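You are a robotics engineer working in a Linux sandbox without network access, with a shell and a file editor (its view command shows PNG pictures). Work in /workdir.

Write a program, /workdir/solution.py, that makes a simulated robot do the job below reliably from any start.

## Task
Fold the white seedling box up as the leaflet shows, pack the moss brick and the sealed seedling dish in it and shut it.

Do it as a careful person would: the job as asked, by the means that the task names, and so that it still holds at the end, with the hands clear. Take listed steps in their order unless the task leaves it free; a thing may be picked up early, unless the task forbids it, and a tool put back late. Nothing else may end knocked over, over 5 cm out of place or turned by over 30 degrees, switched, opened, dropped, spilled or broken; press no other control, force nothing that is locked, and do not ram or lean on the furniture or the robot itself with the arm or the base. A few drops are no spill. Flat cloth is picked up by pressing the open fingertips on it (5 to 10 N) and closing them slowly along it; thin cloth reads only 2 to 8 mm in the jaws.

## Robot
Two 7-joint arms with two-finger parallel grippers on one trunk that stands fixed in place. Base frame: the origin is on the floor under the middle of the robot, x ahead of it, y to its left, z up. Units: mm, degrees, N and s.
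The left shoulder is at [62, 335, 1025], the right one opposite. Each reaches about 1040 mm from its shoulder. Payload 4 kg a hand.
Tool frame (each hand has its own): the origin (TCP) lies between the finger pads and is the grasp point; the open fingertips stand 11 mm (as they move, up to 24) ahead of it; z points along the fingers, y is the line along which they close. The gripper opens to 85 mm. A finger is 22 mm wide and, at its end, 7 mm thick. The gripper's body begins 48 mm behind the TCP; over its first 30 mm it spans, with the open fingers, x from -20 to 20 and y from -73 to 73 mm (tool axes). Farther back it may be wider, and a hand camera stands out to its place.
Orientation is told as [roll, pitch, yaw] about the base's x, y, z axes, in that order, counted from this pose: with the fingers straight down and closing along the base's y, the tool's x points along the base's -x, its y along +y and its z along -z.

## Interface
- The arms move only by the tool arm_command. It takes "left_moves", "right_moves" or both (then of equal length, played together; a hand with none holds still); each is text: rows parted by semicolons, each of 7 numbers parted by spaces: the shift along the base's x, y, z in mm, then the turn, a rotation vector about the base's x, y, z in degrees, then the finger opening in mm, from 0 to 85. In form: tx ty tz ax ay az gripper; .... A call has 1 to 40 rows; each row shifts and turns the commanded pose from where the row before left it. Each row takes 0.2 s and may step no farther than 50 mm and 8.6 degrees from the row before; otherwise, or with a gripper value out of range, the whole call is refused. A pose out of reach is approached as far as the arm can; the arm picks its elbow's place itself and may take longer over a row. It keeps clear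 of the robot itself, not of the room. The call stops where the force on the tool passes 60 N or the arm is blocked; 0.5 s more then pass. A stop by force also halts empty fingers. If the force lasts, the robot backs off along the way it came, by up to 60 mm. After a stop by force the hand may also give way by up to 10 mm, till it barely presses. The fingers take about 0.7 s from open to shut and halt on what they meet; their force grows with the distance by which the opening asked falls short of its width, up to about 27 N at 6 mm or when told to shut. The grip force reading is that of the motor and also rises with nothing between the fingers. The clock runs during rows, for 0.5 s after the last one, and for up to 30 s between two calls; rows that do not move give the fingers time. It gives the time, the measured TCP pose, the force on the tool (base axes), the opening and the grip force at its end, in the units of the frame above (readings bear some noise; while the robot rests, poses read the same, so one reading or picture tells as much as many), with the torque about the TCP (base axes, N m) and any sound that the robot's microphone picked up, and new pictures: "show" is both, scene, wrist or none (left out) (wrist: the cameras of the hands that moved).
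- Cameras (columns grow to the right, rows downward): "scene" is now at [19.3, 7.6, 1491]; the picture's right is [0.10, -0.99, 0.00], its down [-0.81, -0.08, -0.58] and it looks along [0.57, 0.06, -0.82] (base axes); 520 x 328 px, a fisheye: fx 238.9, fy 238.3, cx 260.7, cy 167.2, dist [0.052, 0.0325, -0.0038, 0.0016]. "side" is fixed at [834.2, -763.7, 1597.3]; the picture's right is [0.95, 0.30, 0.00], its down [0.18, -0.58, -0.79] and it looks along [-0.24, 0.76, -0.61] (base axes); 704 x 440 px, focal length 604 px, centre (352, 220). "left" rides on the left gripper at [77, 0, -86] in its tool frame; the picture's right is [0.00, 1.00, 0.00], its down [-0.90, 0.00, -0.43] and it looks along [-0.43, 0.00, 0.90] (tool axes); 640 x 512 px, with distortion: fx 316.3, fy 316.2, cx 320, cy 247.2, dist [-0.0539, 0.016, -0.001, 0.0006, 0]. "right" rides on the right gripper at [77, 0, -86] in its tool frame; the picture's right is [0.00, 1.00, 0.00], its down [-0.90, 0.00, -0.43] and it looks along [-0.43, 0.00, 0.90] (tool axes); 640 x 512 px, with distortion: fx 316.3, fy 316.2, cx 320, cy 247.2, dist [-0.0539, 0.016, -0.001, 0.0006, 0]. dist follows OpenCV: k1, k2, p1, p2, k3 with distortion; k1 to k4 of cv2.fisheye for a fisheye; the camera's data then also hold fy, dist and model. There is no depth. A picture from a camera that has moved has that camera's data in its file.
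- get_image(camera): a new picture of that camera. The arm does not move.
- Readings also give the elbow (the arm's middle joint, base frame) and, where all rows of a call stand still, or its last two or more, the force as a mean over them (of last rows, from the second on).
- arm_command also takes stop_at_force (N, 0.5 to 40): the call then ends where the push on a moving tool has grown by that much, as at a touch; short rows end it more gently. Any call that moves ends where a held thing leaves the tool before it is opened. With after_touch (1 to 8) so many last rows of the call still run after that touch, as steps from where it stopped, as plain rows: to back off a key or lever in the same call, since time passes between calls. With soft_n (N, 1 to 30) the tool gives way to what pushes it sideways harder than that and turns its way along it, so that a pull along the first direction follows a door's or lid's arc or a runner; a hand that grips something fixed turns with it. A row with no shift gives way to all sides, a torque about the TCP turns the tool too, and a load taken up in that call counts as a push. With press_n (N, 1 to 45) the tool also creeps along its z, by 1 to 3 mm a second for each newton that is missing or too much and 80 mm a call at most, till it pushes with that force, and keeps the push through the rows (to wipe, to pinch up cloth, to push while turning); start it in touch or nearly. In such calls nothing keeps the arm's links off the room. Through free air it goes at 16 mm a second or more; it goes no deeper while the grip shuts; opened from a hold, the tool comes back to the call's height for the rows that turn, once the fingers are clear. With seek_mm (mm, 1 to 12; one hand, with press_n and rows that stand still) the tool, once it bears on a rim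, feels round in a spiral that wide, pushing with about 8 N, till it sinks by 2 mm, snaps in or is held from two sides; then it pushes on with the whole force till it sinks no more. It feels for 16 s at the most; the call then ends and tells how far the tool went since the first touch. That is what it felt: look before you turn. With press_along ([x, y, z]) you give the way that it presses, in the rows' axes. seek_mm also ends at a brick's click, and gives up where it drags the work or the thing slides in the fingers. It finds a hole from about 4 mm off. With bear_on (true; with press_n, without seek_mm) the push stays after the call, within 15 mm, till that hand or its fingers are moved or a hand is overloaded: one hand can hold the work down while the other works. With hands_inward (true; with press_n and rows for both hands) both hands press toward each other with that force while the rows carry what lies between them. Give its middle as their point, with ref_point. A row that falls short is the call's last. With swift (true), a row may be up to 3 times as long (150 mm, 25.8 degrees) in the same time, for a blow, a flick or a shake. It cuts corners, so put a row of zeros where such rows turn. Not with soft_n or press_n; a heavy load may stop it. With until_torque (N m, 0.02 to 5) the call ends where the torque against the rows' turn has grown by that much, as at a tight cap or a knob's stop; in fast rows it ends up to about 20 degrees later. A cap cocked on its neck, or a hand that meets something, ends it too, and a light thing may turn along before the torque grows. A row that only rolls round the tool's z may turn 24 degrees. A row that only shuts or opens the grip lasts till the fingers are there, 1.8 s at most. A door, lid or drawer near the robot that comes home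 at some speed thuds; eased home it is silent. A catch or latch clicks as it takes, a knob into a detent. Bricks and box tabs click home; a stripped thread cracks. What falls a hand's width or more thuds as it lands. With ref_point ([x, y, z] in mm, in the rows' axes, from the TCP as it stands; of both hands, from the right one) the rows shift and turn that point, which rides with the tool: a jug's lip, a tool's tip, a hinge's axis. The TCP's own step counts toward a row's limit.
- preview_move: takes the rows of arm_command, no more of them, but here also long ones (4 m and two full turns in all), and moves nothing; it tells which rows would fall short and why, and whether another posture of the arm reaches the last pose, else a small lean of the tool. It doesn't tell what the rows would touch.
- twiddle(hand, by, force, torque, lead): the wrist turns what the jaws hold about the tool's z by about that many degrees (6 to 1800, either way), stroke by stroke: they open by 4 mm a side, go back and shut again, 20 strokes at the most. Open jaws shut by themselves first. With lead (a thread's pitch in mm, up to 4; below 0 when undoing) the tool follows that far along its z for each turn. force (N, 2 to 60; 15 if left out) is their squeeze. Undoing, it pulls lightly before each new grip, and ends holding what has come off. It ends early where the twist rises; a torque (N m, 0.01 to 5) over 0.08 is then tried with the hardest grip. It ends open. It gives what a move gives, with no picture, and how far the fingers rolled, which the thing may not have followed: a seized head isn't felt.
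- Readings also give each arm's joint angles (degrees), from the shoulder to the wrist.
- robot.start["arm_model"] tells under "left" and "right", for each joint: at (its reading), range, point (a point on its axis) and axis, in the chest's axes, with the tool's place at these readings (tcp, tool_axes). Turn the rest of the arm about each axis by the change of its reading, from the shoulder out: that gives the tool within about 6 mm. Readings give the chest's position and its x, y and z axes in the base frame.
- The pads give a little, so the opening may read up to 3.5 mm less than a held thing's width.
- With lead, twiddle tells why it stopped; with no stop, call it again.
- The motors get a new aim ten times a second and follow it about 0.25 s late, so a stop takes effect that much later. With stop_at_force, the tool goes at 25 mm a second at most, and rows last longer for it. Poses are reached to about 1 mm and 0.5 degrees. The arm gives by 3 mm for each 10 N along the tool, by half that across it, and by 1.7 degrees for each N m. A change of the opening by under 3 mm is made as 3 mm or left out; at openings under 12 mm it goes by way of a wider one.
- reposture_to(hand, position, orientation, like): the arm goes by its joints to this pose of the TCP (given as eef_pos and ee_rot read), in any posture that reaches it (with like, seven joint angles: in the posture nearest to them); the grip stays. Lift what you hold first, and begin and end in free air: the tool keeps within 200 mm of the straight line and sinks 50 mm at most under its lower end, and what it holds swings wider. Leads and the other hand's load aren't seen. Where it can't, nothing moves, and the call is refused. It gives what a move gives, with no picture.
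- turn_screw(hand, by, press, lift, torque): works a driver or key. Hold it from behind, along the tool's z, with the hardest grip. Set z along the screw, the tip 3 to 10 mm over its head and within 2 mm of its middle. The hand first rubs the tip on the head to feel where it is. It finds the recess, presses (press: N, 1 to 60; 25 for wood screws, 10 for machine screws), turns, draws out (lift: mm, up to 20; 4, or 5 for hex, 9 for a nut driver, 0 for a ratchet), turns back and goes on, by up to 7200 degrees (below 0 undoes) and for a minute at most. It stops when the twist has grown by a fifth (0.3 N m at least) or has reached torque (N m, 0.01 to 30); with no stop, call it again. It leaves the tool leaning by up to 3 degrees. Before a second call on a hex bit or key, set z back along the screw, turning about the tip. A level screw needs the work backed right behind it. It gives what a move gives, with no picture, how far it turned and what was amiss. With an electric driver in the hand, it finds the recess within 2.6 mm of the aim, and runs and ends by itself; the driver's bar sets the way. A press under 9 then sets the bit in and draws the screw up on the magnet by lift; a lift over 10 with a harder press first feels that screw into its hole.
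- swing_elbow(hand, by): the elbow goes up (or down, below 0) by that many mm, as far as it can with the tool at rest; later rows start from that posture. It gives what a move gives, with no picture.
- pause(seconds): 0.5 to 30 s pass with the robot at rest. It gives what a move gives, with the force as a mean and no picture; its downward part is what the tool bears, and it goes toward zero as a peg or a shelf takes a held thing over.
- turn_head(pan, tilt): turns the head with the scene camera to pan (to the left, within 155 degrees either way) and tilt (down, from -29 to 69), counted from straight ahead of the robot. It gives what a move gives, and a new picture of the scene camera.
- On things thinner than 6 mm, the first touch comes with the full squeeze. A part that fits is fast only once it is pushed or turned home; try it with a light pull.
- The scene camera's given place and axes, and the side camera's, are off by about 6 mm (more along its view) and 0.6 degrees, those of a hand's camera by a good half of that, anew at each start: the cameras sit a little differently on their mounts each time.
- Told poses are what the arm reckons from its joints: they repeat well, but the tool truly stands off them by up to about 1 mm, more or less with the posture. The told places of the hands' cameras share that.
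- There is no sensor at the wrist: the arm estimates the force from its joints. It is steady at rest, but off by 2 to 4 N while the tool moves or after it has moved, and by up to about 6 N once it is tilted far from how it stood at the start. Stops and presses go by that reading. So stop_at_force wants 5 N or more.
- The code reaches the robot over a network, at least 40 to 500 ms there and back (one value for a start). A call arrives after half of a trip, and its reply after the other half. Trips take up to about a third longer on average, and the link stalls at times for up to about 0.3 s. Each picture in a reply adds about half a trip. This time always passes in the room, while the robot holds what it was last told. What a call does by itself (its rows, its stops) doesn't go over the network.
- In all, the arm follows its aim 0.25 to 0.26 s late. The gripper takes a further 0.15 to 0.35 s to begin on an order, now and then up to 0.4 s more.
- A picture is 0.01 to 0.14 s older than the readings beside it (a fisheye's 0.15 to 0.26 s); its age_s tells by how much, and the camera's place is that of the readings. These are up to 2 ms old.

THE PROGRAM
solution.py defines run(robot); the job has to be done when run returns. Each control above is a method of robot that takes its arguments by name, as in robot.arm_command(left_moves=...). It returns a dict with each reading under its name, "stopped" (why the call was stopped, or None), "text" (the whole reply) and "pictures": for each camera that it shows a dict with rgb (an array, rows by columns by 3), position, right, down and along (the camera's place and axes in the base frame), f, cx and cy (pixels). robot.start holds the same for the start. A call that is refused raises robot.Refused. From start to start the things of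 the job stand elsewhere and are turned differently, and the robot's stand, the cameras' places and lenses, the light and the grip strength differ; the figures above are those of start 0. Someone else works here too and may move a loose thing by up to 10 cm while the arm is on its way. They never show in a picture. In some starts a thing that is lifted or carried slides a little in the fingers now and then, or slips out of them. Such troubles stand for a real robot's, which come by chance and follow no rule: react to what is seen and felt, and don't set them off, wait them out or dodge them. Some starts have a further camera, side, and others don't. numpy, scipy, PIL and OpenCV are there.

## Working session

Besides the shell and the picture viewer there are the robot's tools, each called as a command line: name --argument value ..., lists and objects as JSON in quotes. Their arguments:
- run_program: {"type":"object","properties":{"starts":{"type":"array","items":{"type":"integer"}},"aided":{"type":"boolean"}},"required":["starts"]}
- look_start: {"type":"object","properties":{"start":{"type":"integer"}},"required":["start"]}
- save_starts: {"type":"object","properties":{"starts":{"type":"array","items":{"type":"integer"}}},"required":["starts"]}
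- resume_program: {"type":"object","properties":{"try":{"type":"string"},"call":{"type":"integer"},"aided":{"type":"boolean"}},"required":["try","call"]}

Start 0 reads:
clock: 0.0
left_eef_pos: [541.1, 420.4, 1005.8]
left_ee_rot: [-0.1, 0.1, 0.0]
left_ft_force: [0.0, 0.0, 0.0]
left_moment: [0.0, 0.0, 0.0]
left_grip_width: 85.2
left_gripper_force: 0.0
left_joint angles: [21.2, 33.3, 55.2, 80.7, -27.3, 80.0, -145.8]
left_elbow: [283.0, 252.1, 1373.0]
right_eef_pos: [452.1, -84.0, 1032.6]
right_ee_rot: [0.0, 0.0, 0.0]
right_ft_force: [0.0, 0.0, 0.0]
right_moment: [0.0, 0.0, 0.0]
right_grip_width: 85.2
right_gripper_force: 0.1
right_joint angles: [13.8, 24.5, -28.0, 80.8, 11.5, 77.5, 137.9]
right_elbow: [228.0, -294.9, 1408.9]
chest position: [-0.1, -0.0, 1024.7]
chest axes: [[1.0, 0.0, 0.0], [0.0, 1.0, 0.0], [0.0, 0.0, 1.0]]
head pan, tilt: [5.8, 54.7]
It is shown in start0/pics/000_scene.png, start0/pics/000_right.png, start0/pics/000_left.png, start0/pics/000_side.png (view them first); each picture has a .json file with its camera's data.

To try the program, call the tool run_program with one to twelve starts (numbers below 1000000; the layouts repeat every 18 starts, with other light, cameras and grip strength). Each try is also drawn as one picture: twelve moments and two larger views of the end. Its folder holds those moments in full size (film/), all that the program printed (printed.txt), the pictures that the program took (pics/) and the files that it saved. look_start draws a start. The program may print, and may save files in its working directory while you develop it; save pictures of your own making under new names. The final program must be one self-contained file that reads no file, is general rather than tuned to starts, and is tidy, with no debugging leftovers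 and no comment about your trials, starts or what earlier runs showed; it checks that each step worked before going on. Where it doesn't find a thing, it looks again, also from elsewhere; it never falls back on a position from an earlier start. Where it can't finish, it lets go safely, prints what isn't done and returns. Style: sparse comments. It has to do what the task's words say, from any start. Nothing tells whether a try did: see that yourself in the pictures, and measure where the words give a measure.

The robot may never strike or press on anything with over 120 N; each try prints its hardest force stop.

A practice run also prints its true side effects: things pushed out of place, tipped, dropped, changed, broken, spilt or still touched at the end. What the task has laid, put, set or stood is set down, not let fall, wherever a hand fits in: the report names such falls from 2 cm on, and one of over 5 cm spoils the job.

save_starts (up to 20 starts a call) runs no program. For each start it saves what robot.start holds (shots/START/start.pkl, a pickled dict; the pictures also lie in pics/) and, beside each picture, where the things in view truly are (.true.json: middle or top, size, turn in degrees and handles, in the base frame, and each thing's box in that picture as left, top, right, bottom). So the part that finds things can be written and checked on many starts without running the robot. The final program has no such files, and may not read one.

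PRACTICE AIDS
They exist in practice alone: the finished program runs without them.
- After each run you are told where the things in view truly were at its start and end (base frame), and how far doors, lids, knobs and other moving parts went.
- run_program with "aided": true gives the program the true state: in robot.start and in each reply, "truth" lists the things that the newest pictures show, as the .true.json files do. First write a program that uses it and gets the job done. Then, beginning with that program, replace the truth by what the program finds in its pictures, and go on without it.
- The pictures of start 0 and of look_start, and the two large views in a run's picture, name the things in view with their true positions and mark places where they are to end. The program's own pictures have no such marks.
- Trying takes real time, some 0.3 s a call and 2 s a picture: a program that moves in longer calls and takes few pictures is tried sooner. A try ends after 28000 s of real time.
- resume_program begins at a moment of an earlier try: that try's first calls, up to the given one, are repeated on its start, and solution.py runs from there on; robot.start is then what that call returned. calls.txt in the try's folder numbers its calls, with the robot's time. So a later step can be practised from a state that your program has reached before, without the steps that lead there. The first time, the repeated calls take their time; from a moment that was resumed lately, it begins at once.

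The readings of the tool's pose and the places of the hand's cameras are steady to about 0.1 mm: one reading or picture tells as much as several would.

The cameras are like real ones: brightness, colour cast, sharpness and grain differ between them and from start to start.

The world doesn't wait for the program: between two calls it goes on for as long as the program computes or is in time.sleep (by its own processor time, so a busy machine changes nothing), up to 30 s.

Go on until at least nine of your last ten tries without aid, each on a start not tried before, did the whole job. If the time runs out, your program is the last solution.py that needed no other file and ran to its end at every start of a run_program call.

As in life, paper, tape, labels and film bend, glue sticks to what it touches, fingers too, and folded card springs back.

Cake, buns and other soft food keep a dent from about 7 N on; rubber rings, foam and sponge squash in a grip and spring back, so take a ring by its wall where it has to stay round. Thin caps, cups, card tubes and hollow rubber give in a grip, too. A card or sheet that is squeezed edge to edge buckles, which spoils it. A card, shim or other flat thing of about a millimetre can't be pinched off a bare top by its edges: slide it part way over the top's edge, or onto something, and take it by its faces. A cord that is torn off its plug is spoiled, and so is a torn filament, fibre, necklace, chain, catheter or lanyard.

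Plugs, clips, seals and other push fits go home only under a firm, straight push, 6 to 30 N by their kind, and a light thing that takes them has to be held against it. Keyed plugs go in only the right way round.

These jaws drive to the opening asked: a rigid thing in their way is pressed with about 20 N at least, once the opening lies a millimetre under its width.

```bash
cd /workdir; ls -laR . | head -60; cat start0/pics/*.json; nproc; free -g
```

```text
.:
total 16
drwxr-xr-x  4 agent agent 4096 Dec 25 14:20 .
drwxr-xr-x 22 root  root  4096 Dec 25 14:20 ..
drwxr-xr-x  2 agent agent 4096 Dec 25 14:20 pics
drwxr-xr-x  3 agent agent 4096 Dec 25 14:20 start0

./pics:
total 8
drwxr-xr-x 2 agent agent 4096 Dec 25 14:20 .
drwxr-xr-x 4 agent agent 4096 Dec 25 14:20 ..

./start0:
total 12
drwxr-xr-x 3 agent agent 4096 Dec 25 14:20 .
drwxr-xr-x 4 agent agent 4096 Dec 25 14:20 ..
drwxr-xr-x 2 agent agent 4096 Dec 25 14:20 pics

./start0/pics:
total 1672
drwxr-xr-x 2 agent agent   4096 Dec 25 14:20 .
drwxr-xr-x 3 agent agent   4096 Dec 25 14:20 ..
-rw-r--r-- 1 agent agent    271 Jan  1  1970 000_left.json
-rw-r--r-- 1 agent agent 511911 Jan  1  1970 000_left.png
-rw-r--r-- 1 agent agent    267 Jan  1  1970 000_right.json
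-rw-r--r-- 1 agent agent 440462 Jan  1  1970 000_right.png
-rw-r--r-- 1 agent agent    268 Jan  1  1970 000_scene.json
-rw-r--r-- 1 agent agent 251317 Jan  1  1970 000_scene.png
-rw-r--r-- 1 agent agent    196 Jan  1  1970 000_side.json
-rw-r--r-- 1 agent agent 476023 Jan  1  1970 000_side.png
{"position": [465.2, 420.1, 1090.7], "right": [0.0031, 1.0, -0.0008], "down": [0.9026, -0.0025, 0.4304], "along": [0.4304, -0.002, -0.9026], "f": 316.3, "cx": 320.0, "cy": 247.2, "fy": 316.2, "dist": [-0.0539, 0.016, -0.001, 0.0006, 0], "model": "radial", "age_s": 0.023}{"position": [374.4, -84.0, 1118.8], "right": [0.0019, 1.0, 0.001], "down": [0.9018, -0.0022, 0.432], "along": [0.432, 0.0001, -0.9018], "f": 316.3, "cx": 320.0, "cy": 247.2, "fy": 316.2, "dist": [-0.0539, 0.016, -0.001, 0.0006, 0], "model": "radial", "age_s": 0.041}{"position": [19.3, 7.6, 1491.0], "right": [0.1008, -0.9949, 0.0], "down": [-0.8122, -0.0823, -0.5775], "along": [0.5745, 0.0582, -0.8164], "f": 238.9, "cx": 260.7, "cy": 167.2, "fy": 238.3, "dist": [0.052, 0.0325, -0.0038, 0.0016], "model": "fisheye", "age_s": 0.252}{"position": [834.2, -763.7, 1597.3], "right": [0.9547, 0.2975, 0.0], "down": [0.1816, -0.5827, -0.7921], "along": [-0.2356, 0.7563, -0.6103], "f": 604.4, "cx": 352.0, "cy": 220.0, "age_s": 0.064}2
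               total        used        free      shared  buff/cache   available
Mem:               3           0           3           0           0           3
Swap:              0           0           0
```

View /workdir/start0/pics/000_scene.png

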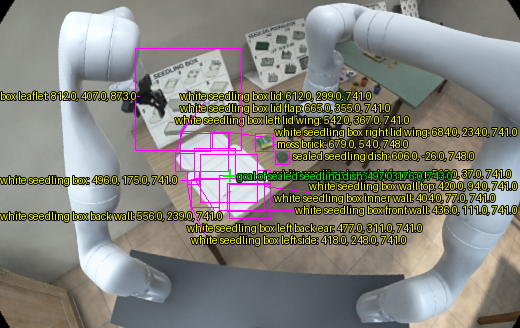

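View /workdir/start0/pics/000_right.png

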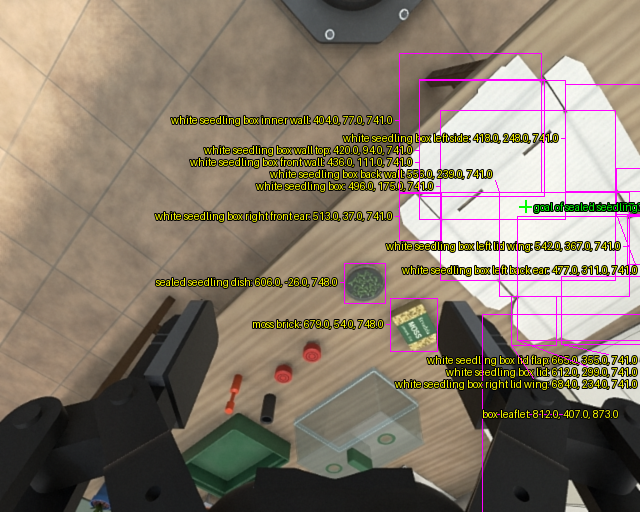

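View /workdir/start0/pics/000_left.png

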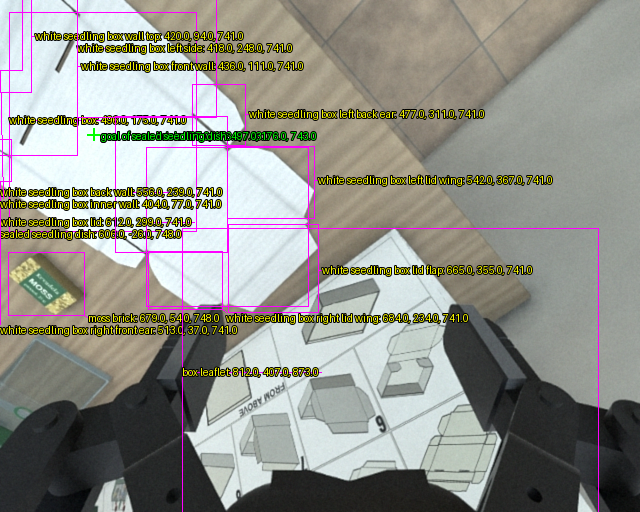

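View /workdir/start0/pics/000_side.png

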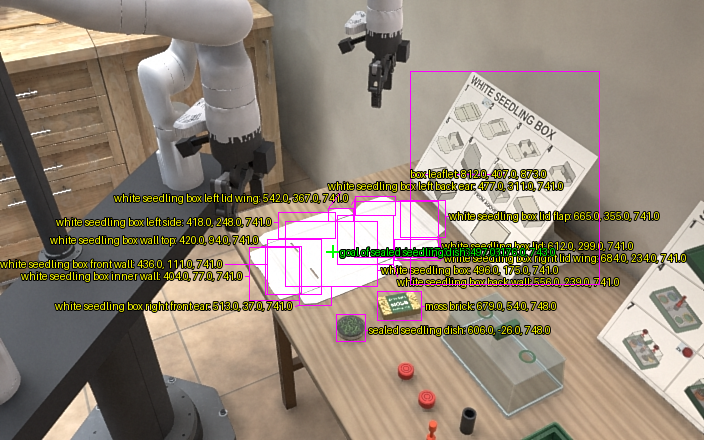

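save_starts --starts '[0,1,2,3,4,5,6,7,8,9,10,11,12,13,14,15,16,17]'

```text
shots/0: start.pkl, pics/000_scene.true.json, pics/000_right.true.json, pics/000_left.true.json, pics/000_side.true.json
shots/1: start.pkl, pics/000_scene.true.json, pics/000_right.true.json, pics/000_left.true.json, pics/000_side.true.json
shots/2: start.pkl, pics/000_scene.true.json, pics/000_right.true.json, pics/000_left.true.json, pics/000_side.true.json
shots/3: start.pkl, pics/000_scene.true.json, pics/000_right.true.json, pics/000_left.true.json, pics/000_side.true.json
shots/4: start.pkl, pics/000_scene.true.json, pics/000_right.true.json, pics/000_left.true.json, pics/000_side.true.json
shots/5: start.pkl, pics/000_scene.true.json, pics/000_right.true.json, pics/000_left.true.json, pics/000_side.true.json
shots/6: start.pkl, pics/000_scene.true.json, pics/000_right.true.json, pics/000_left.true.json, pics/000_side.true.json
shots/7: start.pkl, pics/000_scene.true.json, pics/000_right.true.json, pics/000_left.true.json, pics/000_side.true.json
shots/8: start.pkl, pics/000_scene.true.json, pics/000_right.true.json, pics/000_left.true.json, pics/000_side.true.json
shots/9: start.pkl, pics/000_scene.true.json, pics/000_right.true.json, pics/000_left.true.json, pics/000_side.true.json
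shots/10: start.pkl, pics/000_scene.true.json, pics/000_right.true.json, pics/000_left.true.json, pics/000_side.true.json
shots/11: start.pkl, pics/000_scene.true.json, pics/000_right.true.json, pics/000_left.true.json, pics/000_side.true.json
shots/12: start.pkl, pics/000_scene.true.json, pics/000_right.true.json, pics/000_left.true.json, pics/000_side.true.json
shots/13: start.pkl, pics/000_scene.true.json, pics/000_right.true.json, pics/000_left.true.json, pics/000_side.true.json
shots/14: start.pkl, pics/000_scene.true.json, pics/000_right.true.json, pics/000_left.true.json, pics/000_side.true.json
shots/15: start.pkl, pics/000_scene.true.json, pics/000_right.true.json, pics/000_left.true.json, pics/000_side.true.json
shots/16: start.pkl, pics/000_scene.true.json, pics/000_right.true.json, pics/000_left.true.json, pics/000_side.true.json
shots/17: start.pkl, pics/000_scene.true.json, pics/000_right.true.json, pics/000_left.true.json, pics/000_side.true.json
```

```bash
cd /workdir; ls shots/0 shots/0/pics; cat shots/0/pics/000_side.true.json; python3 -c "
import pickle
s=pickle.load(open('shots/0/start.pkl','rb'))
for k,v in s.items():
    if k=='pictures':
        for c,p in v.items(): print(c,{a:(b if a!='rgb' else b.shape) for a,b in p.items()})
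    else: print(k,':',v)
"; python3 -V; pip list 2>/dev/null
```

```text
shots/0:
pics
start.pkl

shots/0/pics:
000_left.json
000_left.png
000_left.true.json
000_right.json
000_right.png
000_right.true.json
000_scene.json
000_scene.png
000_scene.true.json
000_side.json
000_side.png
000_side.true.json
{"time_s": 0.0, "things": [{"name": "white seedling box", "centre": [496.0, 175.0, 741.0], "size": [173.0, 133.0, 3.0], "yaw": -43.0, "tilt": 0, "foot_top_z": [740.0, 743.0], "box": [285, 221, 377, 286]}, {"name": "moss brick", "centre": [679.0, 54.0, 748.0], "size": [75.0, 48.0, 17.0], "yaw": 31.0, "tilt": 0, "foot_top_z": [740.0, 757.0], "box": [377, 291, 421, 320]}, {"name": "white seedling box inside", "top": [497.0, 176.0, 743.0], "size": [146.0, 96.0], "yaw": -43.0}, {"name": "sealed seedling dish", "centre": [606.0, -26.0, 748.0], "size": [54.0, 54.0, 17.0], "yaw": -105.0, "tilt": 0, "foot_top_z": [740.0, 757.0], "box": [336, 314, 365, 341]}, {"name": "white seedling box left lid wing", "centre": [542.0, 367.0, 741.0], "handles": [[541.0, 380.0, 741.0]], "moves": "turns", "axis": [0.68, 0.73, 0.0], "pivot": [552.0, 355.0, 741.0], "now": 0.0, "shut_open": [90.0, 0.0], "box": [355, 196, 395, 215]}, {"name": "white seedling box left back ear", "centre": [477.0, 311.0, 741.0], "handles": [[495.0, 318.0, 741.0]], "moves": "turns", "axis": [0.73, -0.68, 0.0], "pivot": [460.0, 295.0, 741.0], "now": 0.0, "shut_open": [90.0, 0.0], "box": [328, 208, 353, 221]}, {"name": "white seedling box lid flap", "centre": [665.0, 355.0, 741.0], "handles": [[671.0, 362.0, 741.0]], "moves": "turns", "axis": [0.73, -0.68, 0.0], "pivot": [654.0, 343.0, 741.0], "now": 0.0, "shut_open": [90.0, 0.0], "box": [400, 200, 445, 237]}, {"name": "white seedling box lid", "centre": [612.0, 299.0, 741.0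], "moves": "turns", "axis": [0.73, -0.68, 0.0], "pivot": [569.0, 254.0, 741.0], "now": -0.0, "shut_open": [90.0, 0.0], "box": [354, 201, 438, 257]}, {"name": "white seedling box right front ear", "centre": [513.0, 37.0, 741.0], "handles": [[497.0, 26.0, 741.0]], "moves": "turns", "axis": [-0.73, 0.68, 0.0], "pivot": [531.0, 55.0, 741.0], "now": -0.0, "shut_open": [90.0, 0.0], "box": [299, 286, 331, 305]}, {"name": "white seedling box back wall", "centre": [556.0, 239.0, 741.0], "moves": "turns", "axis": [0.73, -0.68, 0.0], "pivot": [541.0, 224.0, 741.0], "now": -0.0, "shut_open": [90.0, 0.0], "box": [337, 215, 393, 264]}, {"name": "box leaflet", "centre": [812.0, 407.0, 873.0], "size": [420.0, 193.0, 265.0], "yaw": -49.0, "tilt": 0, "foot_top_z": [740.0, 1005.0], "box": [410, 71, 599, 284]}, {"name": "white seedling box inner wall", "centre": [404.0, 77.0, 741.0], "handles": [[396.0, 68.0, 741.0]], "moves": "turns", "axis": [-0.73, 0.68, 0.0], "pivot": [418.0, 92.0, 741.0], "now": 0.0, "shut_open": [90.0, 0.0], "box": [249, 247, 299, 300]}, {"name": "white seedling box left side", "centre": [418.0, 248.0, 741.0], "moves": "turns", "axis": [0.68, 0.73, 0.0], "pivot": [433.0, 234.0, 741.0], "now": 0.0, "shut_open": [90.0, 0.0], "box": [278, 212, 335, 238]}, {"name": "white seedling box wall top", "centre": [420.0, 94.0, 741.0], "moves": "turns", "axis": [-0.73, 0.68, 0.0], "pivot": [422.0, 97.0, 741.0], "now": -0.0, "shut_open": [90.0, 0.0], "box": [265, 246, 301, 294]}, {"name": "white seedling box front wall", "centre": [436.0, 111.0, 741.0], "moves": "turns", "axis": [-0.73, 0.68, 0.0], "pivot": [450.0, 127.0, 741.0], "now": -0.0, "shut_open": [90.0, 0.0], "box": [267, 239, 321, 294]}, {"name": "white seedling box right lid wing", "centre": [684.0, 234.0, 741.0], "handles":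 [[698.0, 234.0, 741.0]], "moves": "turns", "axis": [-0.68, -0.73, 0.0], "pivot": [671.0, 243.0, 741.0], "now": 0.0, "shut_open": [90.0, 0.0], "box": [394, 239, 440, 260]}]}stopped : None
text : clock: 0.0
left_eef_pos: [541.1, 420.4, 1005.8]
left_ee_rot: [-0.1, 0.1, 0.0]
left_ft_force: [0.0, 0.0, 0.0]
left_moment: [0.0, 0.0, 0.0]
left_grip_width: 85.2
left_gripper_force: 0.0
left_joint angles: [21.2, 33.3, 55.2, 80.7, -27.3, 80.0, -145.8]
left_elbow: [283.0, 252.1, 1373.0]
right_eef_pos: [452.1, -84.0, 1032.6]
right_ee_rot: [0.0, 0.0, 0.0]
right_ft_force: [0.0, 0.0, 0.0]
right_moment: [0.0, 0.0, 0.0]
right_grip_width: 85.2
right_gripper_force: 0.1
right_joint angles: [13.8, 24.5, -28.0, 80.8, 11.5, 77.5, 137.9]
right_elbow: [228.0, -294.9, 1408.9]
chest position: [-0.1, -0.0, 1024.7]
chest axes: [[1.0, 0.0, 0.0], [0.0, 1.0, 0.0], [0.0, 0.0, 1.0]]
head pan, tilt: [5.8, 54.7]
clock : 0.0
left_eef_pos : [541.1, 420.4, 1005.8]
left_ee_rot : [-0.1, 0.1, 0.0]
left_ft_force : [0.0, 0.0, 0.0]
left_moment : [0.0, 0.0, 0.0]
left_grip_width : 85.2
left_gripper_force : 0.0
left_joint angles : [21.2, 33.3, 55.2, 80.7, -27.3, 80.0, -145.8]
left_elbow : [283.0, 252.1, 1373.0]
right_eef_pos : [452.1, -84.0, 1032.6]
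right_ee_rot : [0.0, 0.0, 0.0]
right_ft_force : [0.0, 0.0, 0.0]
right_moment : [0.0, 0.0, 0.0]
right_grip_width : 85.2
right_gripper_force : 0.1
right_joint angles : [13.8, 24.5, -28.0, 80.8, 11.5, 77.5, 137.9]
right_elbow : [228.0, -294.9, 1408.9]
chest position : [-0.1, -0.0, 1024.7]
chest axes : [[1.0, 0.0, 0.0], [0.0, 1.0, 0.0], [0.0, 0.0, 1.0]]
head pan, tilt : [5.8, 54.7]
scene {'position': array([  19.3,    7.6, 1491. ]), 'right': array([ 0.1008, -0.9949,  0.    ]), 'down': array([-0.8122, -0.0823, -0.5775]), 'along': array([ 0.5745,  0.0582, -0.8164]), 'f': 238.9, 'cx': 260.7, 'cy': 167.2, 'fy': 238.3, 'dist': array([ 0.052 ,  0.0325, -0.0038,  0.0016]), 'model': 'fisheye', 'age_s': 0.252, 'rgb': (328, 520, 3)}
right {'position': array([ 374.4,  -84. , 1118.8]), 'right': array([0.0019, 1.    , 0.001 ]), 'down': array([ 0.9018, -0.0022,  0.432 ]), 'along': array([ 4.320e-01,  1.000e-04, -9.018e-01]), 'f': 316.3, 'cx': 320.0, 'cy': 247.2, 'fy': 316.2, 'dist': array([-0.0539,  0.016 , -0.001 ,  0.0006,  0.    ]), 'model': 'radial', 'age_s': 0.041, 'rgb': (512, 640, 3)}
left {'position': array([ 465.2,  420.1, 1090.7]), 'right': array([ 3.1e-03,  1.0e+00, -8.0e-04]), 'down': array([ 0.9026, -0.0025,  0.4304]), 'along': array([ 0.4304, -0.002 , -0.9026]), 'f': 316.3, 'cx': 320.0, 'cy': 247.2, 'fy': 316.2, 'dist': array([-0.0539,  0.016 , -0.001 ,  0.0006,  0.    ]), 'model': 'radial', 'age_s': 0.023, 'rgb': (512, 640, 3)}
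side {'position': array([ 834.2, -763.7, 1597.3]), 'right': array([0.9547, 0.2975, 0.    ]), 'down': array([ 0.1816, -0.5827, -0.7921]), 'along': array([-0.2356,  0.7563, -0.6103]), 'f': 604.4, 'cx': 352.0, 'cy': 220.0, 'age_s': 0.064, 'rgb': (440, 704, 3)}
arm_model : {'left': {'at': [21.23, 33.34, 55.18, 80.72, -27.31, 80.03, -145.81], 'range': [[-175.0, 175.0], [-126.0, 126.0], [-175.0, 175.0], [2.0, 145.0], [-175.0, 175.0], [-117.0, 117.0], [-175.0, 175.0]], 'point': [[60.0, 330.0, -128.4], [61.9, 335.0, 0.0], [172.0, 299.1, 175.7], [282.6, 252.2, 348.6], [455.2, 362.4, 309.2], [541.6, 420.8, 290.7], [541.5, 420.4, 123.2]], 'axis': [[0.0, 0.0, -1.0], [0.3621, 0.9321, 0.0], [0.5124, -0.199, 0.8354], [-0.4325, 0.7806, 0.4512], [0.8148, 0.5526, -0.1751], [-0.5614, 0.8276, -0.0005], [-0.0014, -0.0016, -1.0]], 'slides': [False, False, False, False, False, False, False], 'tcp': [541.3, 420.2, -18.8], 'tool_axes': [[-1.0, 0.0007, 0.0014], [0.0007, 1.0, -0.0016], [-0.0014, -0.0016, -1.0]]}, 'right': {'at': [13.81, 24.52, -27.95, 80.77, 11.49, 77.52, 137.91], 'range': [[-175.0, 175.0], [-126.0, 126.0], [-175.0, 175.0], [2.0, 145.0], [-175.0, 175.0], [-117.0, 117.0], [-175.0, 175.0]], 'point': [[60.0, -330.0, -128.4], [61.3, -335.2, 0.0], [147.6, -320.6, 191.4], [228.4, -294.9, 384.0], [375.4, -153.6, 340.3], [452.1, -84.2, 317.4], [452.0, -84.0, 149.9]], 'axis': [[0.0, 0.0, 1.0], [-0.2388, 0.9711, 0.0], [-0.4031, -0.0991, -0.9098], [-0.625, 0.756, 0.1945], [-0.7245, -0.6546, 0.2159], [-0.6704, 0.742, 0.0], [-0.0001, -0.0001, 1.0]], 'slides': [False, False, False, False, False, False, False], 'tcp': [452.0, -84.0, 7.9], 'tool_axes': [[-1.0, -0.0001, -0.0001], [-0.0001, 1.0, 0.0001], [0.0001, 0.0001, -1.0]]}}
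Python 3.13.15
```

View /workdir/shots/0/pics/000_side.png

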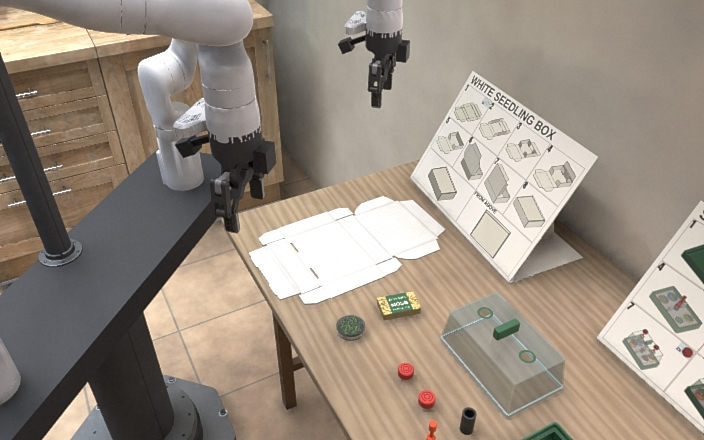

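```bash
cd /workdir; python3 - <<'E'
import json,glob,pickle
from PIL import Image
for s in range(18):
    th={}
    for f in glob.glob(f'shots/{s}/pics/*.true.json'):
        for t in json.load(open(f))['things']: th[t['name']]=t
    st=pickle.load(open(f'shots/{s}/start.pkl','rb'))
    print(s,st['left_eef_pos'],st['right_eef_pos'],st['chest position'],st['head pan, tilt'] if 'head pan, tilt' in st else '', list(st['pictures']))
    for n in ['white seedling box','white seedling box inside','moss brick','sealed seedling dish','box leaflet']:
        t=th.get(n)
        if t: print('    ',n,t.get('centre',t.get('top')),t['size'],t['yaw'])
    print('    ',len(th),[n for n in th if 'box' not in n])
W=Image.new('RGB',(520*3,328*3))
for k in range(2):
    for s in range(9):
        W.paste(Image.open(f'shots/{s+9*k}/pics/000_scene.png'),(520*(s%3),328*(s//3)))
    W.save(f'pics/scenes{k}.png')
E
python3 -c "import cv2,scipy,numpy;print(cv2.__version__,scipy.__version__,numpy.__version__)"; python3 -c "import matplotlib"; python3 -c "import mujoco"; which gcc g++
```

```text
0 [541.1, 420.4, 1005.8] [452.1, -84.0, 1032.6] [-0.1, -0.0, 1024.7] [5.8, 54.7] ['scene', 'right', 'left', 'side']
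     white seedling box [496.0, 175.0, 741.0] [173.0, 133.0, 3.0] -43.0
     white seedling box inside [497.0, 176.0, 743.0] [146.0, 96.0] -43.0
     moss brick [679.0, 54.0, 748.0] [75.0, 48.0, 17.0] 31.0
     sealed seedling dish [606.0, -26.0, 748.0] [54.0, 54.0, 17.0] -105.0
     box leaflet [812.0, 407.0, 873.0] [420.0, 193.0, 265.0] -49.0
     16 ['moss brick', 'sealed seedling dish']
1 [427.0, 170.1, 1077.5] [555.8, -290.5, 982.2] [-0.1, -0.1, 1024.7] [4.0, 43.2] ['scene', 'right', 'left', 'side']
     white seedling box [604.0, 85.0, 741.0] [173.0, 133.0, 3.0] 77.0
     white seedling box inside [602.0, 86.0, 743.0] [146.0, 96.0] 77.0
     moss brick [793.0, -36.0, 748.0] [75.0, 48.0, 17.0] -151.0
     sealed seedling dish [669.0, -187.0, 748.0] [54.0, 54.0, 17.0] -65.0
     15 ['moss brick', 'sealed seedling dish', 'red vent plug', 'orange float']
2 [451.1, -90.2, 1082.1] [403.4, -545.5, 1007.2] [0.1, -0.0, 1024.8] [-48.0, 37.0] ['scene', 'right', 'left', 'side']
     white seedling box [450.0, -210.0, 741.0] [173.0, 133.0, 3.0] -100.0
     white seedling box inside [452.0, -211.0, 743.0] [146.0, 96.0] -100.0
     moss brick [593.0, -421.0, 748.0] [75.0, 48.0, 17.0] 22.0
     sealed seedling dish [388.0, -416.0, 748.0] [54.0, 54.0, 17.0] 162.0
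     15 ['moss brick', 'sealed seedling dish', 'red vent plug', 'clear dome', 'orange float', 'black gauge tube']
3 [464.2, 283.9, 1013.3] [526.7, -133.5, 1024.3] [-0.0, 0.0, 1024.8] [40.6, 43.6] ['scene', 'right', 'left', 'side']
     white seedling box [434.0, 136.0, 741.0] [173.0, 133.0, 3.0] -75.0
     white seedling box inside [436.0, 136.0, 743.0] [146.0, 96.0] -75.0
     moss brick [615.0, -51.0, 748.0] [75.0, 48.0, 17.0] -32.0
     sealed seedling dish [743.0, 52.0, 748.0] [54.0, 54.0, 17.0] -26.0
     15 ['moss brick', 'sealed seedling dish', 'red vent plug']
4 [373.6, 44.7, 1049.8] [498.6, -380.7, 1071.2] [-0.2, -0.0, 1024.7] [24.7, 60.7] ['scene', 'right', 'left', 'side']
     white seedling box [535.0, -4.0, 741.0] [173.0, 133.0, 3.0] -8.0
     white seedling box inside [536.0, -2.0, 743.0] [146.0, 96.0] -8.0
     moss brick [497.0, -197.0, 748.0] [75.0, 48.0, 17.0] -144.0
     sealed seedling dish [643.0, -217.0, 748.0] [54.0, 54.0, 17.0] 85.0
     15 ['moss brick', 'sealed seedling dish', 'red vent plug', 'orange float']
5 [515.5, 171.9, 984.2] [474.8, -265.8, 1012.1] [-0.2, -0.0, 1024.8] [-9.9, 59.4] ['scene', 'right', 'left', 'side']
     white seedling box [435.0, -34.0, 741.0] [173.0, 133.0, 3.0] -76.0
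     white seedling box inside [436.0, -34.0, 743.0] [146.0, 96.0] -76.0
     moss brick [709.0, -110.0, 748.0] [75.0, 48.0, 17.0] -62.0
     sealed seedling dish [599.0, -234.0, 748.0] [54.0, 54.0, 17.0] -164.0
     box leaflet [836.0, 197.0, 873.0] [420.0, 193.0, 265.0] -50.0
     16 ['moss brick', 'sealed seedling dish', 'red vent plug']
6 [498.8, 216.9, 1035.1] [521.5, -153.6, 997.9] [-0.0, -0.2, 1024.9] [30.6, 68.8] ['scene', 'right', 'left', 'side']
     white seedling box [493.0, 127.0, 741.0] [173.0, 133.0, 3.0] 106.0
     white seedling box inside [491.0, 127.0, 743.0] [146.0, 96.0] 106.0
     moss brick [702.0, -97.0, 748.0] [75.0, 48.0, 17.0] 62.0
     sealed seedling dish [393.0, -163.0, 748.0] [54.0, 54.0, 17.0] -93.0
     16 ['moss brick', 'sealed seedling dish', 'red vent plug', 'clear dome']
7 [505.2, 199.8, 1029.0] [497.3, -219.1, 1048.6] [0.1, -0.2, 1024.8] [-5.2, 60.6] ['scene', 'right', 'left', 'side']
     white seedling box [413.0, 76.0, 741.0] [173.0, 133.0, 3.0] -58.0
     white seedling box inside [414.0, 77.0, 743.0] [146.0, 96.0] -58.0
     moss brick [501.0, -96.0, 748.0] [75.0, 48.0, 17.0] -133.0
     sealed seedling dish [567.0, -169.0, 748.0] [54.0, 54.0, 17.0] -145.0
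     box leaflet [754.0, 353.0, 873.0] [420.0, 193.0, 265.0] -47.0
     16 ['moss brick', 'sealed seedling dish', 'red vent plug']
8 [494.6, 225.2, 1061.4] [514.5, -175.1, 1017.2] [-0.1, 0.1, 1024.6] [12.0, 56.7] ['scene', 'right', 'left', 'side']
     white seedling box [419.0, 98.0, 741.0] [173.0, 133.0, 3.0] -78.0
     white seedling box inside [420.0, 98.0, 743.0] [146.0, 96.0] -78.0
     moss brick [743.0, 23.0, 748.0] [75.0, 48.0, 17.0] -45.0
     sealed seedling dish [652.0, -47.0, 748.0] [54.0, 54.0, 17.0] -108.0
     15 ['moss brick', 'sealed seedling dish', 'red vent plug']
9 [464.0, 282.4, 1017.3] [540.5, -250.6, 977.3] [0.1, -0.0, 1024.8] [13.4, 68.8] ['scene', 'right', 'left', 'side']
     white seedling box [417.0, 98.0, 741.0] [173.0, 133.0, 3.0] -89.0
     white seedling box inside [419.0, 98.0, 743.0] [146.0, 96.0] -89.0
     moss brick [580.0, -98.0, 748.0] [75.0, 48.0, 17.0] 123.0
     sealed seedling dish [346.0, -94.0, 748.0] [54.0, 54.0, 17.0] 104.0
     15 ['moss brick', 'sealed seedling dish', 'clear dome', 'red vent plug', 'black gauge tube', 'orange float']
10 [530.4, 334.8, 1019.1] [519.3, -161.0, 1017.8] [0.0, -0.1, 1024.7] [2.1, 57.9] ['scene', 'right', 'left', 'side']
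     white seedling box [423.0, 139.0, 741.0] [173.0, 133.0, 3.0] -52.0
     white seedling box inside [424.0, 141.0, 743.0] [146.0, 96.0] -52.0
     moss brick [631.0, 66.0, 748.0] [75.0, 48.0, 17.0] 148.0
     sealed seedling dish [501.0, -56.0, 748.0] [54.0, 54.0, 17.0] -82.0
     box leaflet [761.0, 435.0, 873.0] [420.0, 193.0, 265.0] -45.0
     15 ['moss brick', 'sealed seedling dish', 'red vent plug']
11 [510.7, 435.7, 989.7] [374.7, -37.9, 1062.3] [0.1, 0.1, 1024.8] [19.4, 30.2] ['scene', 'right', 'left', 'side']
     white seedling box [498.0, 238.0, 741.0] [173.0, 133.0, 3.0] -63.0
     white seedling box inside [499.0, 239.0, 743.0] [146.0, 96.0] -63.0
     moss brick [588.0, 35.0, 748.0] [75.0, 48.0, 17.0] 18.0
     sealed seedling dish [785.0, 162.0, 748.0] [54.0, 54.0, 17.0] -120.0
     box leaflet [771.0, 498.0, 873.0] [420.0, 193.0, 265.0] -45.0
     16 ['moss brick', 'sealed seedling dish']
12 [514.0, 359.7, 1025.2] [477.6, -556.6, 1063.3] [-0.1, -0.0, 1024.9] [42.0, 38.6] ['scene', 'right', 'left', 'side']
     white seedling box [451.0, 204.0, 741.0] [173.0, 133.0, 3.0] -21.0
     white seedling box inside [452.0, 206.0, 743.0] [146.0, 96.0] -21.0
     moss brick [694.0, -1.0, 748.0] [75.0, 48.0, 17.0] 154.0
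     sealed seedling dish [716.0, 113.0, 748.0] [54.0, 54.0, 17.0] -140.0
     box leaflet [803.0, 404.0, 873.0] [420.0, 193.0, 265.0] -54.0
     16 ['moss brick', 'sealed seedling dish']
13 [476.4, 262.0, 1070.7] [518.3, -162.6, 998.9] [0.1, -0.1, 1024.9] [2.4, 55.2] ['scene', 'right', 'left', 'side']
     white seedling box [478.0, 129.0, 741.0] [173.0, 133.0, 3.0] -78.0
     white seedling box inside [479.0, 129.0, 743.0] [146.0, 96.0] -78.0
     moss brick [712.0, -54.0, 748.0] [75.0, 48.0, 17.0] 27.0
     sealed seedling dish [546.0, -74.0, 748.0] [54.0, 54.0, 17.0] 115.0
     15 ['moss brick', 'sealed seedling dish', 'red vent plug']
14 [483.1, 249.2, 1038.5] [512.2, -178.8, 1028.3] [0.1, -0.1, 1025.0] [9.0, 46.4] ['scene', 'right', 'left', 'side']
     white seedling box [516.0, 142.0, 741.0] [173.0, 133.0, 3.0] -24.0
     white seedling box inside [517.0, 143.0, 743.0] [146.0, 96.0] -24.0
     moss brick [737.0, 76.0, 748.0] [75.0, 48.0, 17.0] 40.0
     sealed seedling dish [606.0, -87.0, 748.0] [54.0, 54.0, 17.0] -21.0
     16 ['moss brick', 'sealed seedling dish', 'red vent plug']
15 [498.6, 215.6, 980.2] [519.9, -158.0, 1024.5] [-0.0, 0.2, 1024.8] [33.9, 43.5] ['scene', 'right', 'left', 'side']
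     white seedling box [420.0, 136.0, 741.0] [173.0, 133.0, 3.0] -107.0
     white seedling box inside [421.0, 135.0, 743.0] [146.0, 96.0] -107.0
     moss brick [512.0, -129.0, 748.0] [75.0, 48.0, 17.0] -8.0
     sealed seedling dish [668.0, -117.0, 748.0] [54.0, 54.0, 17.0] 83.0
     15 ['moss brick', 'sealed seedling dish', 'clear dome', 'red vent plug']
16 [452.3, -84.1, 1079.3] [501.7, -560.8, 1032.0] [-0.1, 0.0, 1024.8] [-40.6, 60.7] ['scene', 'right', 'left', 'side']
     white seedling box [383.0, -232.0, 741.0] [173.0, 133.0, 3.0] -115.0
     white seedling box inside [384.0, -232.0, 743.0] [146.0, 96.0] -115.0
     moss brick [332.0, -479.0, 748.0] [75.0, 48.0, 17.0] 49.0
     sealed seedling dish [600.0, -475.0, 748.0] [54.0, 54.0, 17.0] 46.0
     15 ['moss brick', 'sealed seedling dish', 'clear dome', 'red vent plug', 'black gauge tube']
17 [524.0, 144.0, 995.1] [469.8, -273.8, 1042.0] [-0.2, 0.1, 1024.7] [-15.4, 40.3] ['scene', 'right', 'left', 'side']
     white seedling box [589.0, 48.0, 741.0] [173.0, 133.0, 3.0] -42.0
     white seedling box inside [590.0, 49.0, 743.0] [146.0, 96.0] -42.0
     moss brick [714.0, -130.0, 748.0] [75.0, 48.0, 17.0] 172.0
     sealed seedling dish [581.0, -163.0, 748.0] [54.0, 54.0, 17.0] -62.0
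     16 ['moss brick', 'sealed seedling dish']
4.12.0 1.16.1 2.3.5Traceback (most recent call last):
  File "<string>", line 1, in <module>
    import matplotlib
ModuleNotFoundError: No module named 'matplotlib'
which: no gcc in (/usr/local/sbin:/usr/local/bin:/usr/sbin:/usr/bin:/sbin:/bin)
which: no g++ in (/usr/local/sbin:/usr/local/bin:/usr/sbin:/usr/bin:/sbin:/bin)
```

View /workdir/pics/scenes0.png

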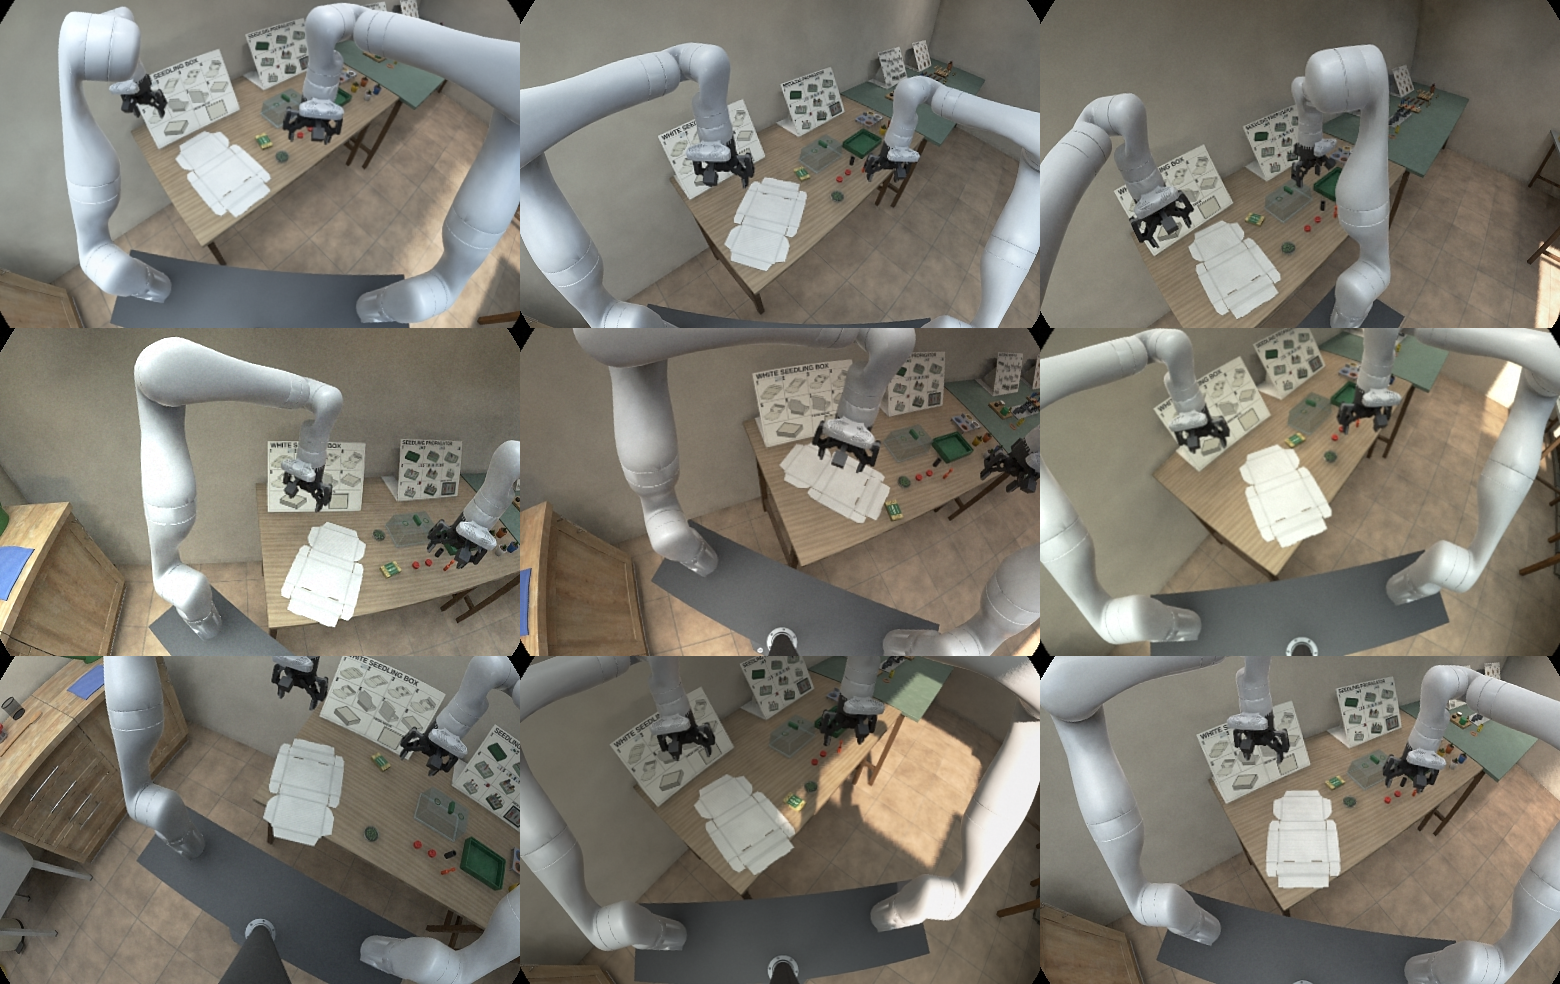

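```bash
mkdir -p /workdir/dev; cd /workdir; cat > dev/lib0.py <<'E'
import numpy as np, cv2, json
from scipy.spatial.transform import Rotation as Rot

R0 = np.diag([-1.0, 1.0, -1.0])
CAM_T = np.array([77.0, 0.0, -86.0])
CAM_R = np.array([[0, 1, 0], [-0.902, 0, -0.432], [-0.432, 0, 0.902]]).T

def unit(v):
    v = np.asarray(v, float)
    return v / np.linalg.norm(v)

def rpy_to_R(rpy):
    return Rot.from_euler('xyz', rpy, degrees=True).as_matrix() @ R0

def R_to_rpy(R):
    return Rot.from_matrix(R @ R0.T).as_euler('xyz', degrees=True)

class Arms:
    def __init__(s, robot):
        s.r = robot
        s.last = robot.start
        s.p, s.R, s.g = {}, {}, {}
        for h in ('left', 'right'):
            s.sync(h)
            s.g[h] = min(85.0, s.last[h + '_grip_width'])
    def sync(s, h):
        s.p[h] = np.array(s.last[h + '_eef_pos'], float)
        s.R[h] = rpy_to_R(s.last[h + '_ee_rot'])
    def go(s, h, p=None, R=None, g=None, step=45, show=None, **kw):
        p = s.p[h] if p is None else np.asarray(p, float)
        R = s.R[h] if R is None else R
        g = s.g[h] if g is None else g
        d = p - s.p[h]
        w = Rot.from_matrix(R @ s.R[h].T).as_rotvec(degrees=True)
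        n = int(max(1, np.ceil(np.linalg.norm(d) / step), np.ceil(np.linalg.norm(w) / 8)))
        row = ' '.join('%.3f' % v for v in [*(d / n), *(w / n), g])
        a = {h + '_moves': ';'.join([row] * n)}
        if show: a['show'] = show
        s.last = s.r.arm_command(**a, **kw)
        s.p[h], s.R[h], s.g[h] = p, R, g
        if s.last['stopped']:
            print('stopped', s.last['stopped']); s.sync(h)
        print(h, 'err', np.round(np.array(s.last[h + '_eef_pos']) - p, 1), s.last[h + '_joint angles'])
        return s.last
    def cam_at(s, h, target, along, down, dist):
        along = unit(along); down = unit(down - np.dot(down, along) * along)
        Rc = np.array([np.cross(down, along), down, along]).T
        R = Rc @ CAM_R.T
        R = Rot.from_matrix(R).as_matrix()
        return np.array(target) - along * dist - R @ CAM_T, R
E
cat dev/lib0.py > solution.py; cat >> solution.py <<'E'

def run(robot):
    A = Arms(robot)
    yaw = np.radians(-49)
    u = np.array([np.cos(yaw), np.sin(yaw), 0]); v = np.array([-u[1], u[0], 0]); z = np.array([0, 0, 1.])
    c = np.array([812, 407, 873.]) - 20 * v
    A.go('right', A.p['right'] + [-50, -250, 50])
    for du, dz, dist in [(0, 0, 330), (-110, 50, 210), (0, 50, 210), (110, 50, 210), (110, -30, 210), (0, -30, 210), (-110, -30, 210)]:
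        al = unit(v * 0.75 - z * 0.66)
        up = unit(v * 0.5 + z * 0.86)
        p, R = A.cam_at('left', c + du * u + dz * up, al, -z, dist)
        if dist == 330:
            r = robot.reposture_to(hand='left', position=list(p), orientation=list(R_to_rpy(R)))
            A.last = r; A.sync('left'); print(r['text'])
        r = A.go('left', p, R, show='wrist')
    print(r['text'])
    print(r.keys())
E
```

```text
(no output)
```

run_program --starts '[0]' --aided true

```text
start 0: the program ran to its end; ended at 15 s after 9 calls; force stops 0; side effects: none; picture: runs/002_start0/film.png
truly, at the start (base frame, mm): white seedling box middle [496.0, 175.0, 741.0], turned -43.0 degrees; moss brick middle [679.0, 54.0, 748.0], turned 31.0 degrees; white seedling box inside top [497.0, 176.0, 743.0], turned -43.0 degrees; sealed seedling dish middle [606.0, -26.0, 748.0], turned -105.0 degrees; white seedling box left lid wing middle [542.0, 367.0, 741.0], turned to 0.0 degrees (shut 90.0, open 0.0); white seedling box left back ear middle [477.0, 311.0, 741.0], turned to 0.0 degrees (shut 90.0, open 0.0); white seedling box lid flap middle [665.0, 355.0, 741.0], turned to 0.0 degrees (shut 90.0, open 0.0); white seedling box lid middle [612.0, 299.0, 741.0], turned to -0.0 degrees (shut 90.0, open 0.0); white seedling box right front ear middle [513.0, 37.0, 741.0], turned to -0.0 degrees (shut 90.0, open 0.0); white seedling box back wall middle [556.0, 239.0, 741.0], turned to -0.0 degrees (shut 90.0, open 0.0); box leaflet middle [812.0, 407.0, 873.0], turned -49.0 degrees; white seedling box inner wall middle [404.0, 77.0, 741.0], turned to 0.0 degrees (shut 90.0, open 0.0); white seedling box left side middle [418.0, 248.0, 741.0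], turned to 0.0 degrees (shut 90.0, open 0.0); white seedling box wall top middle [420.0, 94.0, 741.0], turned to -0.0 degrees (shut 90.0, open 0.0); white seedling box front wall middle [436.0, 111.0, 741.0], turned to -0.0 degrees (shut 90.0, open 0.0); white seedling box right lid wing middle [684.0, 234.0, 741.0], turned to 0.0 degrees (shut 90.0, open 0.0)
truly, at the end (base frame, mm): white seedling box middle [496.0, 175.0, 741.0], turned -43.0 degrees; moss brick middle [679.0, 54.0, 748.0], turned 31.0 degrees; white seedling box inside top [497.0, 176.0, 743.0], turned -43.0 degrees; sealed seedling dish middle [606.0, -26.0, 748.0], turned -105.0 degrees; white seedling box lid flap middle [665.0, 355.0, 741.0], turned to 0.0 degrees (shut 90.0, open 0.0); box leaflet middle [812.0, 407.0, 873.0], turned -49.0 degrees; white seedling box left lid wing middle [542.0, 367.0, 741.0], turned to 0.0 degrees (shut 90.0, open 0.0); white seedling box lid middle [612.0, 299.0, 741.0], turned to -0.0 degrees (shut 90.0, open 0.0); white seedling box right lid wing middle [684.0, 234.0, 741.0], turned to 0.0 degrees (shut 90.0, open 0.0); white seedling box back wall middle [556.0, 239.0, 741.0], turned to -0.0 degrees (shut 90.0, open 0.0); white seedling box left back ear middle [477.0, 311.0, 741.0], turned to 0.0 degrees (shut 90.0, open 0.0); white seedling box right back ear middle [633.0, 165.0, 741.0], turned to 0.0 degrees (shut 90.0, open 0.0); white seedling box left side middle [418.0, 248.0, 741.0], turned to 0.0 degrees (shut 90.0, open 0.0); white seedling box right side middle [574.0, 102.0, 741.0], turned to 0.0 degrees (shut 90.0, open 0.0); white seedling box front wall middle [436.0, 111.0, 741.0], turned to -0.0 degrees (shut 90.0, open 0.0);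 white seedling box left front ear middle [357.0, 183.0, 741.0], turned to -0.0 degrees (shut 90.0, open 0.0)
truly, parts that move: white seedling box left lid wing turns from 90 (shut) to 0 (open) degrees: 0 at the start, 0 to 0 on the way, 0 at the end; white seedling box left back ear turns from 90 (shut) to 0 (open) degrees: 0 at the start, 0 to 0 on the way, 0 at the end; white seedling box lid flap turns from 90 (shut) to 0 (open) degrees: 0 at the start, 0 to 0 on the way, 0 at the end; white seedling box lid turns from 90 (shut) to 0 (open) degrees: -0 at the start, -0 to -0 on the way, -0 at the end; white seedling box right front ear turns from 90 (shut) to 0 (open) degrees: -0 at the start, -0 to -0 on the way, -0 at the end; white seedling box back wall turns from 90 (shut) to 0 (open) degrees: -0 at the start, -0 to -0 on the way, -0 at the end; white seedling box inner wall turns from 90 (shut) to 0 (open) degrees: 0 at the start, 0 to 0 on the way, 0 at the end; white seedling box left side turns from 90 (shut) to 0 (open) degrees: 0 at the start, 0 to 0 on the way, 0 at the end
right err [0.6 0.  0.3] [-39.8, 7.4, -44.0, 94.0, 5.1, 80.6, 175.2]
clock: 6.9
left_eef_pos: [656.8, 272.1, 993.6]
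left_ee_rot: [1.1, 74.4, -137.8]
left_ft_force: [0.2, 3.0, -0.1]
left_moment: [-0.38, -0.28, -0.68]
left_grip_width: 85.2
left_gripper_force: 0.1
left_joint angles: [74.8, 63.1, 71.3, 107.0, 45.0, 19.0, -119.0]
left_elbow: [169.0, -32.0, 1209.9]
right_eef_pos: [402.6, -333.9, 1082.6]
right_ee_rot: [0.0, 0.0, 0.0]
right_ft_force: [0.0, 1.1, 0.3]
right_moment: [-0.28, -0.04, 0.05]
right_grip_width: 85.2
right_gripper_force: 0.1
right_joint angles: [-39.5, 7.4, -43.9, 94.0, 5.2, 80.7, 175.1]
right_elbow: [93.9, -367.1, 1443.1]
chest position: [-0.1, -0.0, 1024.7]
chest axes: [[1.0, 0.0, 0.0], [0.0, 1.0, 0.0], [0.0, 0.0, 1.0]]
head pan, tilt: [5.8, 54.7]
left err [0.3 0.3 0.2] [74.5, 62.4, 70.9, 106.8, 45.1, 19.3, -118.4]
left err [ 0.3 -0.4  0. ] [60.4, 82.9, 89.2, 118.0, 43.0, -20.0, -123.9]
left err [0.2 0.2 0.2] [59.1, 71.0, 71.5, 98.8, 47.5, 8.5, -122.3]
left err [-0.4  0.1  0.3] [51.1, 67.5, 54.0, 74.8, 44.8, 32.0, -111.9]
left err [-0.2  0.1  0.1] [56.6, 75.1, 55.7, 78.4, 43.2, 30.6, -120.1]
left err [-0.6 -0.8 -0.7] [64.5, 80.4, 70.8, 102.3, 46.5, 7.1, -132.2]
left err [-0.9 -0.4  0.4] [66.6, 95.0, 86.3, 121.8, 41.2, -21.0, -135.1]
clock: 15.1
left_eef_pos: [640.2, 403.8, 888.7]
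left_ee_rot: [-0.7, 74.3, -140.0]
left_ft_force: [0.2, -1.1, -0.6]
left_moment: [-0.11, -0.35, -0.18]
left_grip_width: 85.2
left_gripper_force: 0.1
left_joint angles: [66.6, 95.0, 86.3, 121.8, 41.2, -21.0, -135.1]
left_elbow: [236.9, -50.0, 982.0]
right_eef_pos: [402.3, -334.2, 1082.7]
right_ee_rot: [0.0, 0.0, 0.0]
right_ft_force: [0.0, -0.1, -1.0]
right_moment: [-0.02, 0.0, 0.11]
right_grip_width: 85.2
right_gripper_force: 0.2
right_joint angles: [-39.6, 7.4, -43.8, 94.0, 5.2, 80.7, 175.2]
right_elbow: [93.9, -367.1, 1442.9]
left joints allow a turn about the tool's z of: [350.0, -180.0]
chest position: [-0.1, -0.0, 1024.7]
chest axes: [[1.0, 0.0, 0.0], [0.0, 1.0, 0.0], [0.0, 0.0, 1.0]]
head pan, tilt: [5.8, 54.7]
dict_keys(['stopped', 'text', 'clock', 'left_eef_pos', 'left_ee_rot', 'left_ft_force', 'left_moment', 'left_grip_width', 'left_gripper_force', 'left_joint angles', 'left_elbow', 'right_eef_pos', 'right_ee_rot', 'right_ft_force', 'right_moment', 'right_grip_width', 'right_gripper_force', 'right_joint angles', 'right_elbow', "left joints allow a turn about the tool's z of", 'chest position', 'chest axes', 'head pan, tilt', 'truth', 'pictures'])
```

```bash
cd /workdir; ls runs/002_start0 runs/002_start0/pics; cat runs/002_start0/calls.txt | cut -c1-200
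```

```text
runs/002_start0:
calls.txt
film
film.png
pics
printed.txt
solution.py

runs/002_start0/pics:
000_left.json
000_left.png
000_right.json
000_right.png
000_scene.json
000_scene.png
000_side.json
000_side.png
004_left.json
004_left.png
005_left.json
005_left.png
006_left.json
006_left.png
007_left.json
007_left.png
008_left.json
008_left.png
010_left.json
010_left.png
011_left.json
011_left.png
1 2.4 s arm_command
2 6.9 s reposture_to
3 7.7 s arm_command
4 9.1 s arm_command
5 10.4 s arm_command
6 11.6 s arm_command
7 12.6 s arm_command
8 13.8 s arm_command
9 15.1 s arm_command
```

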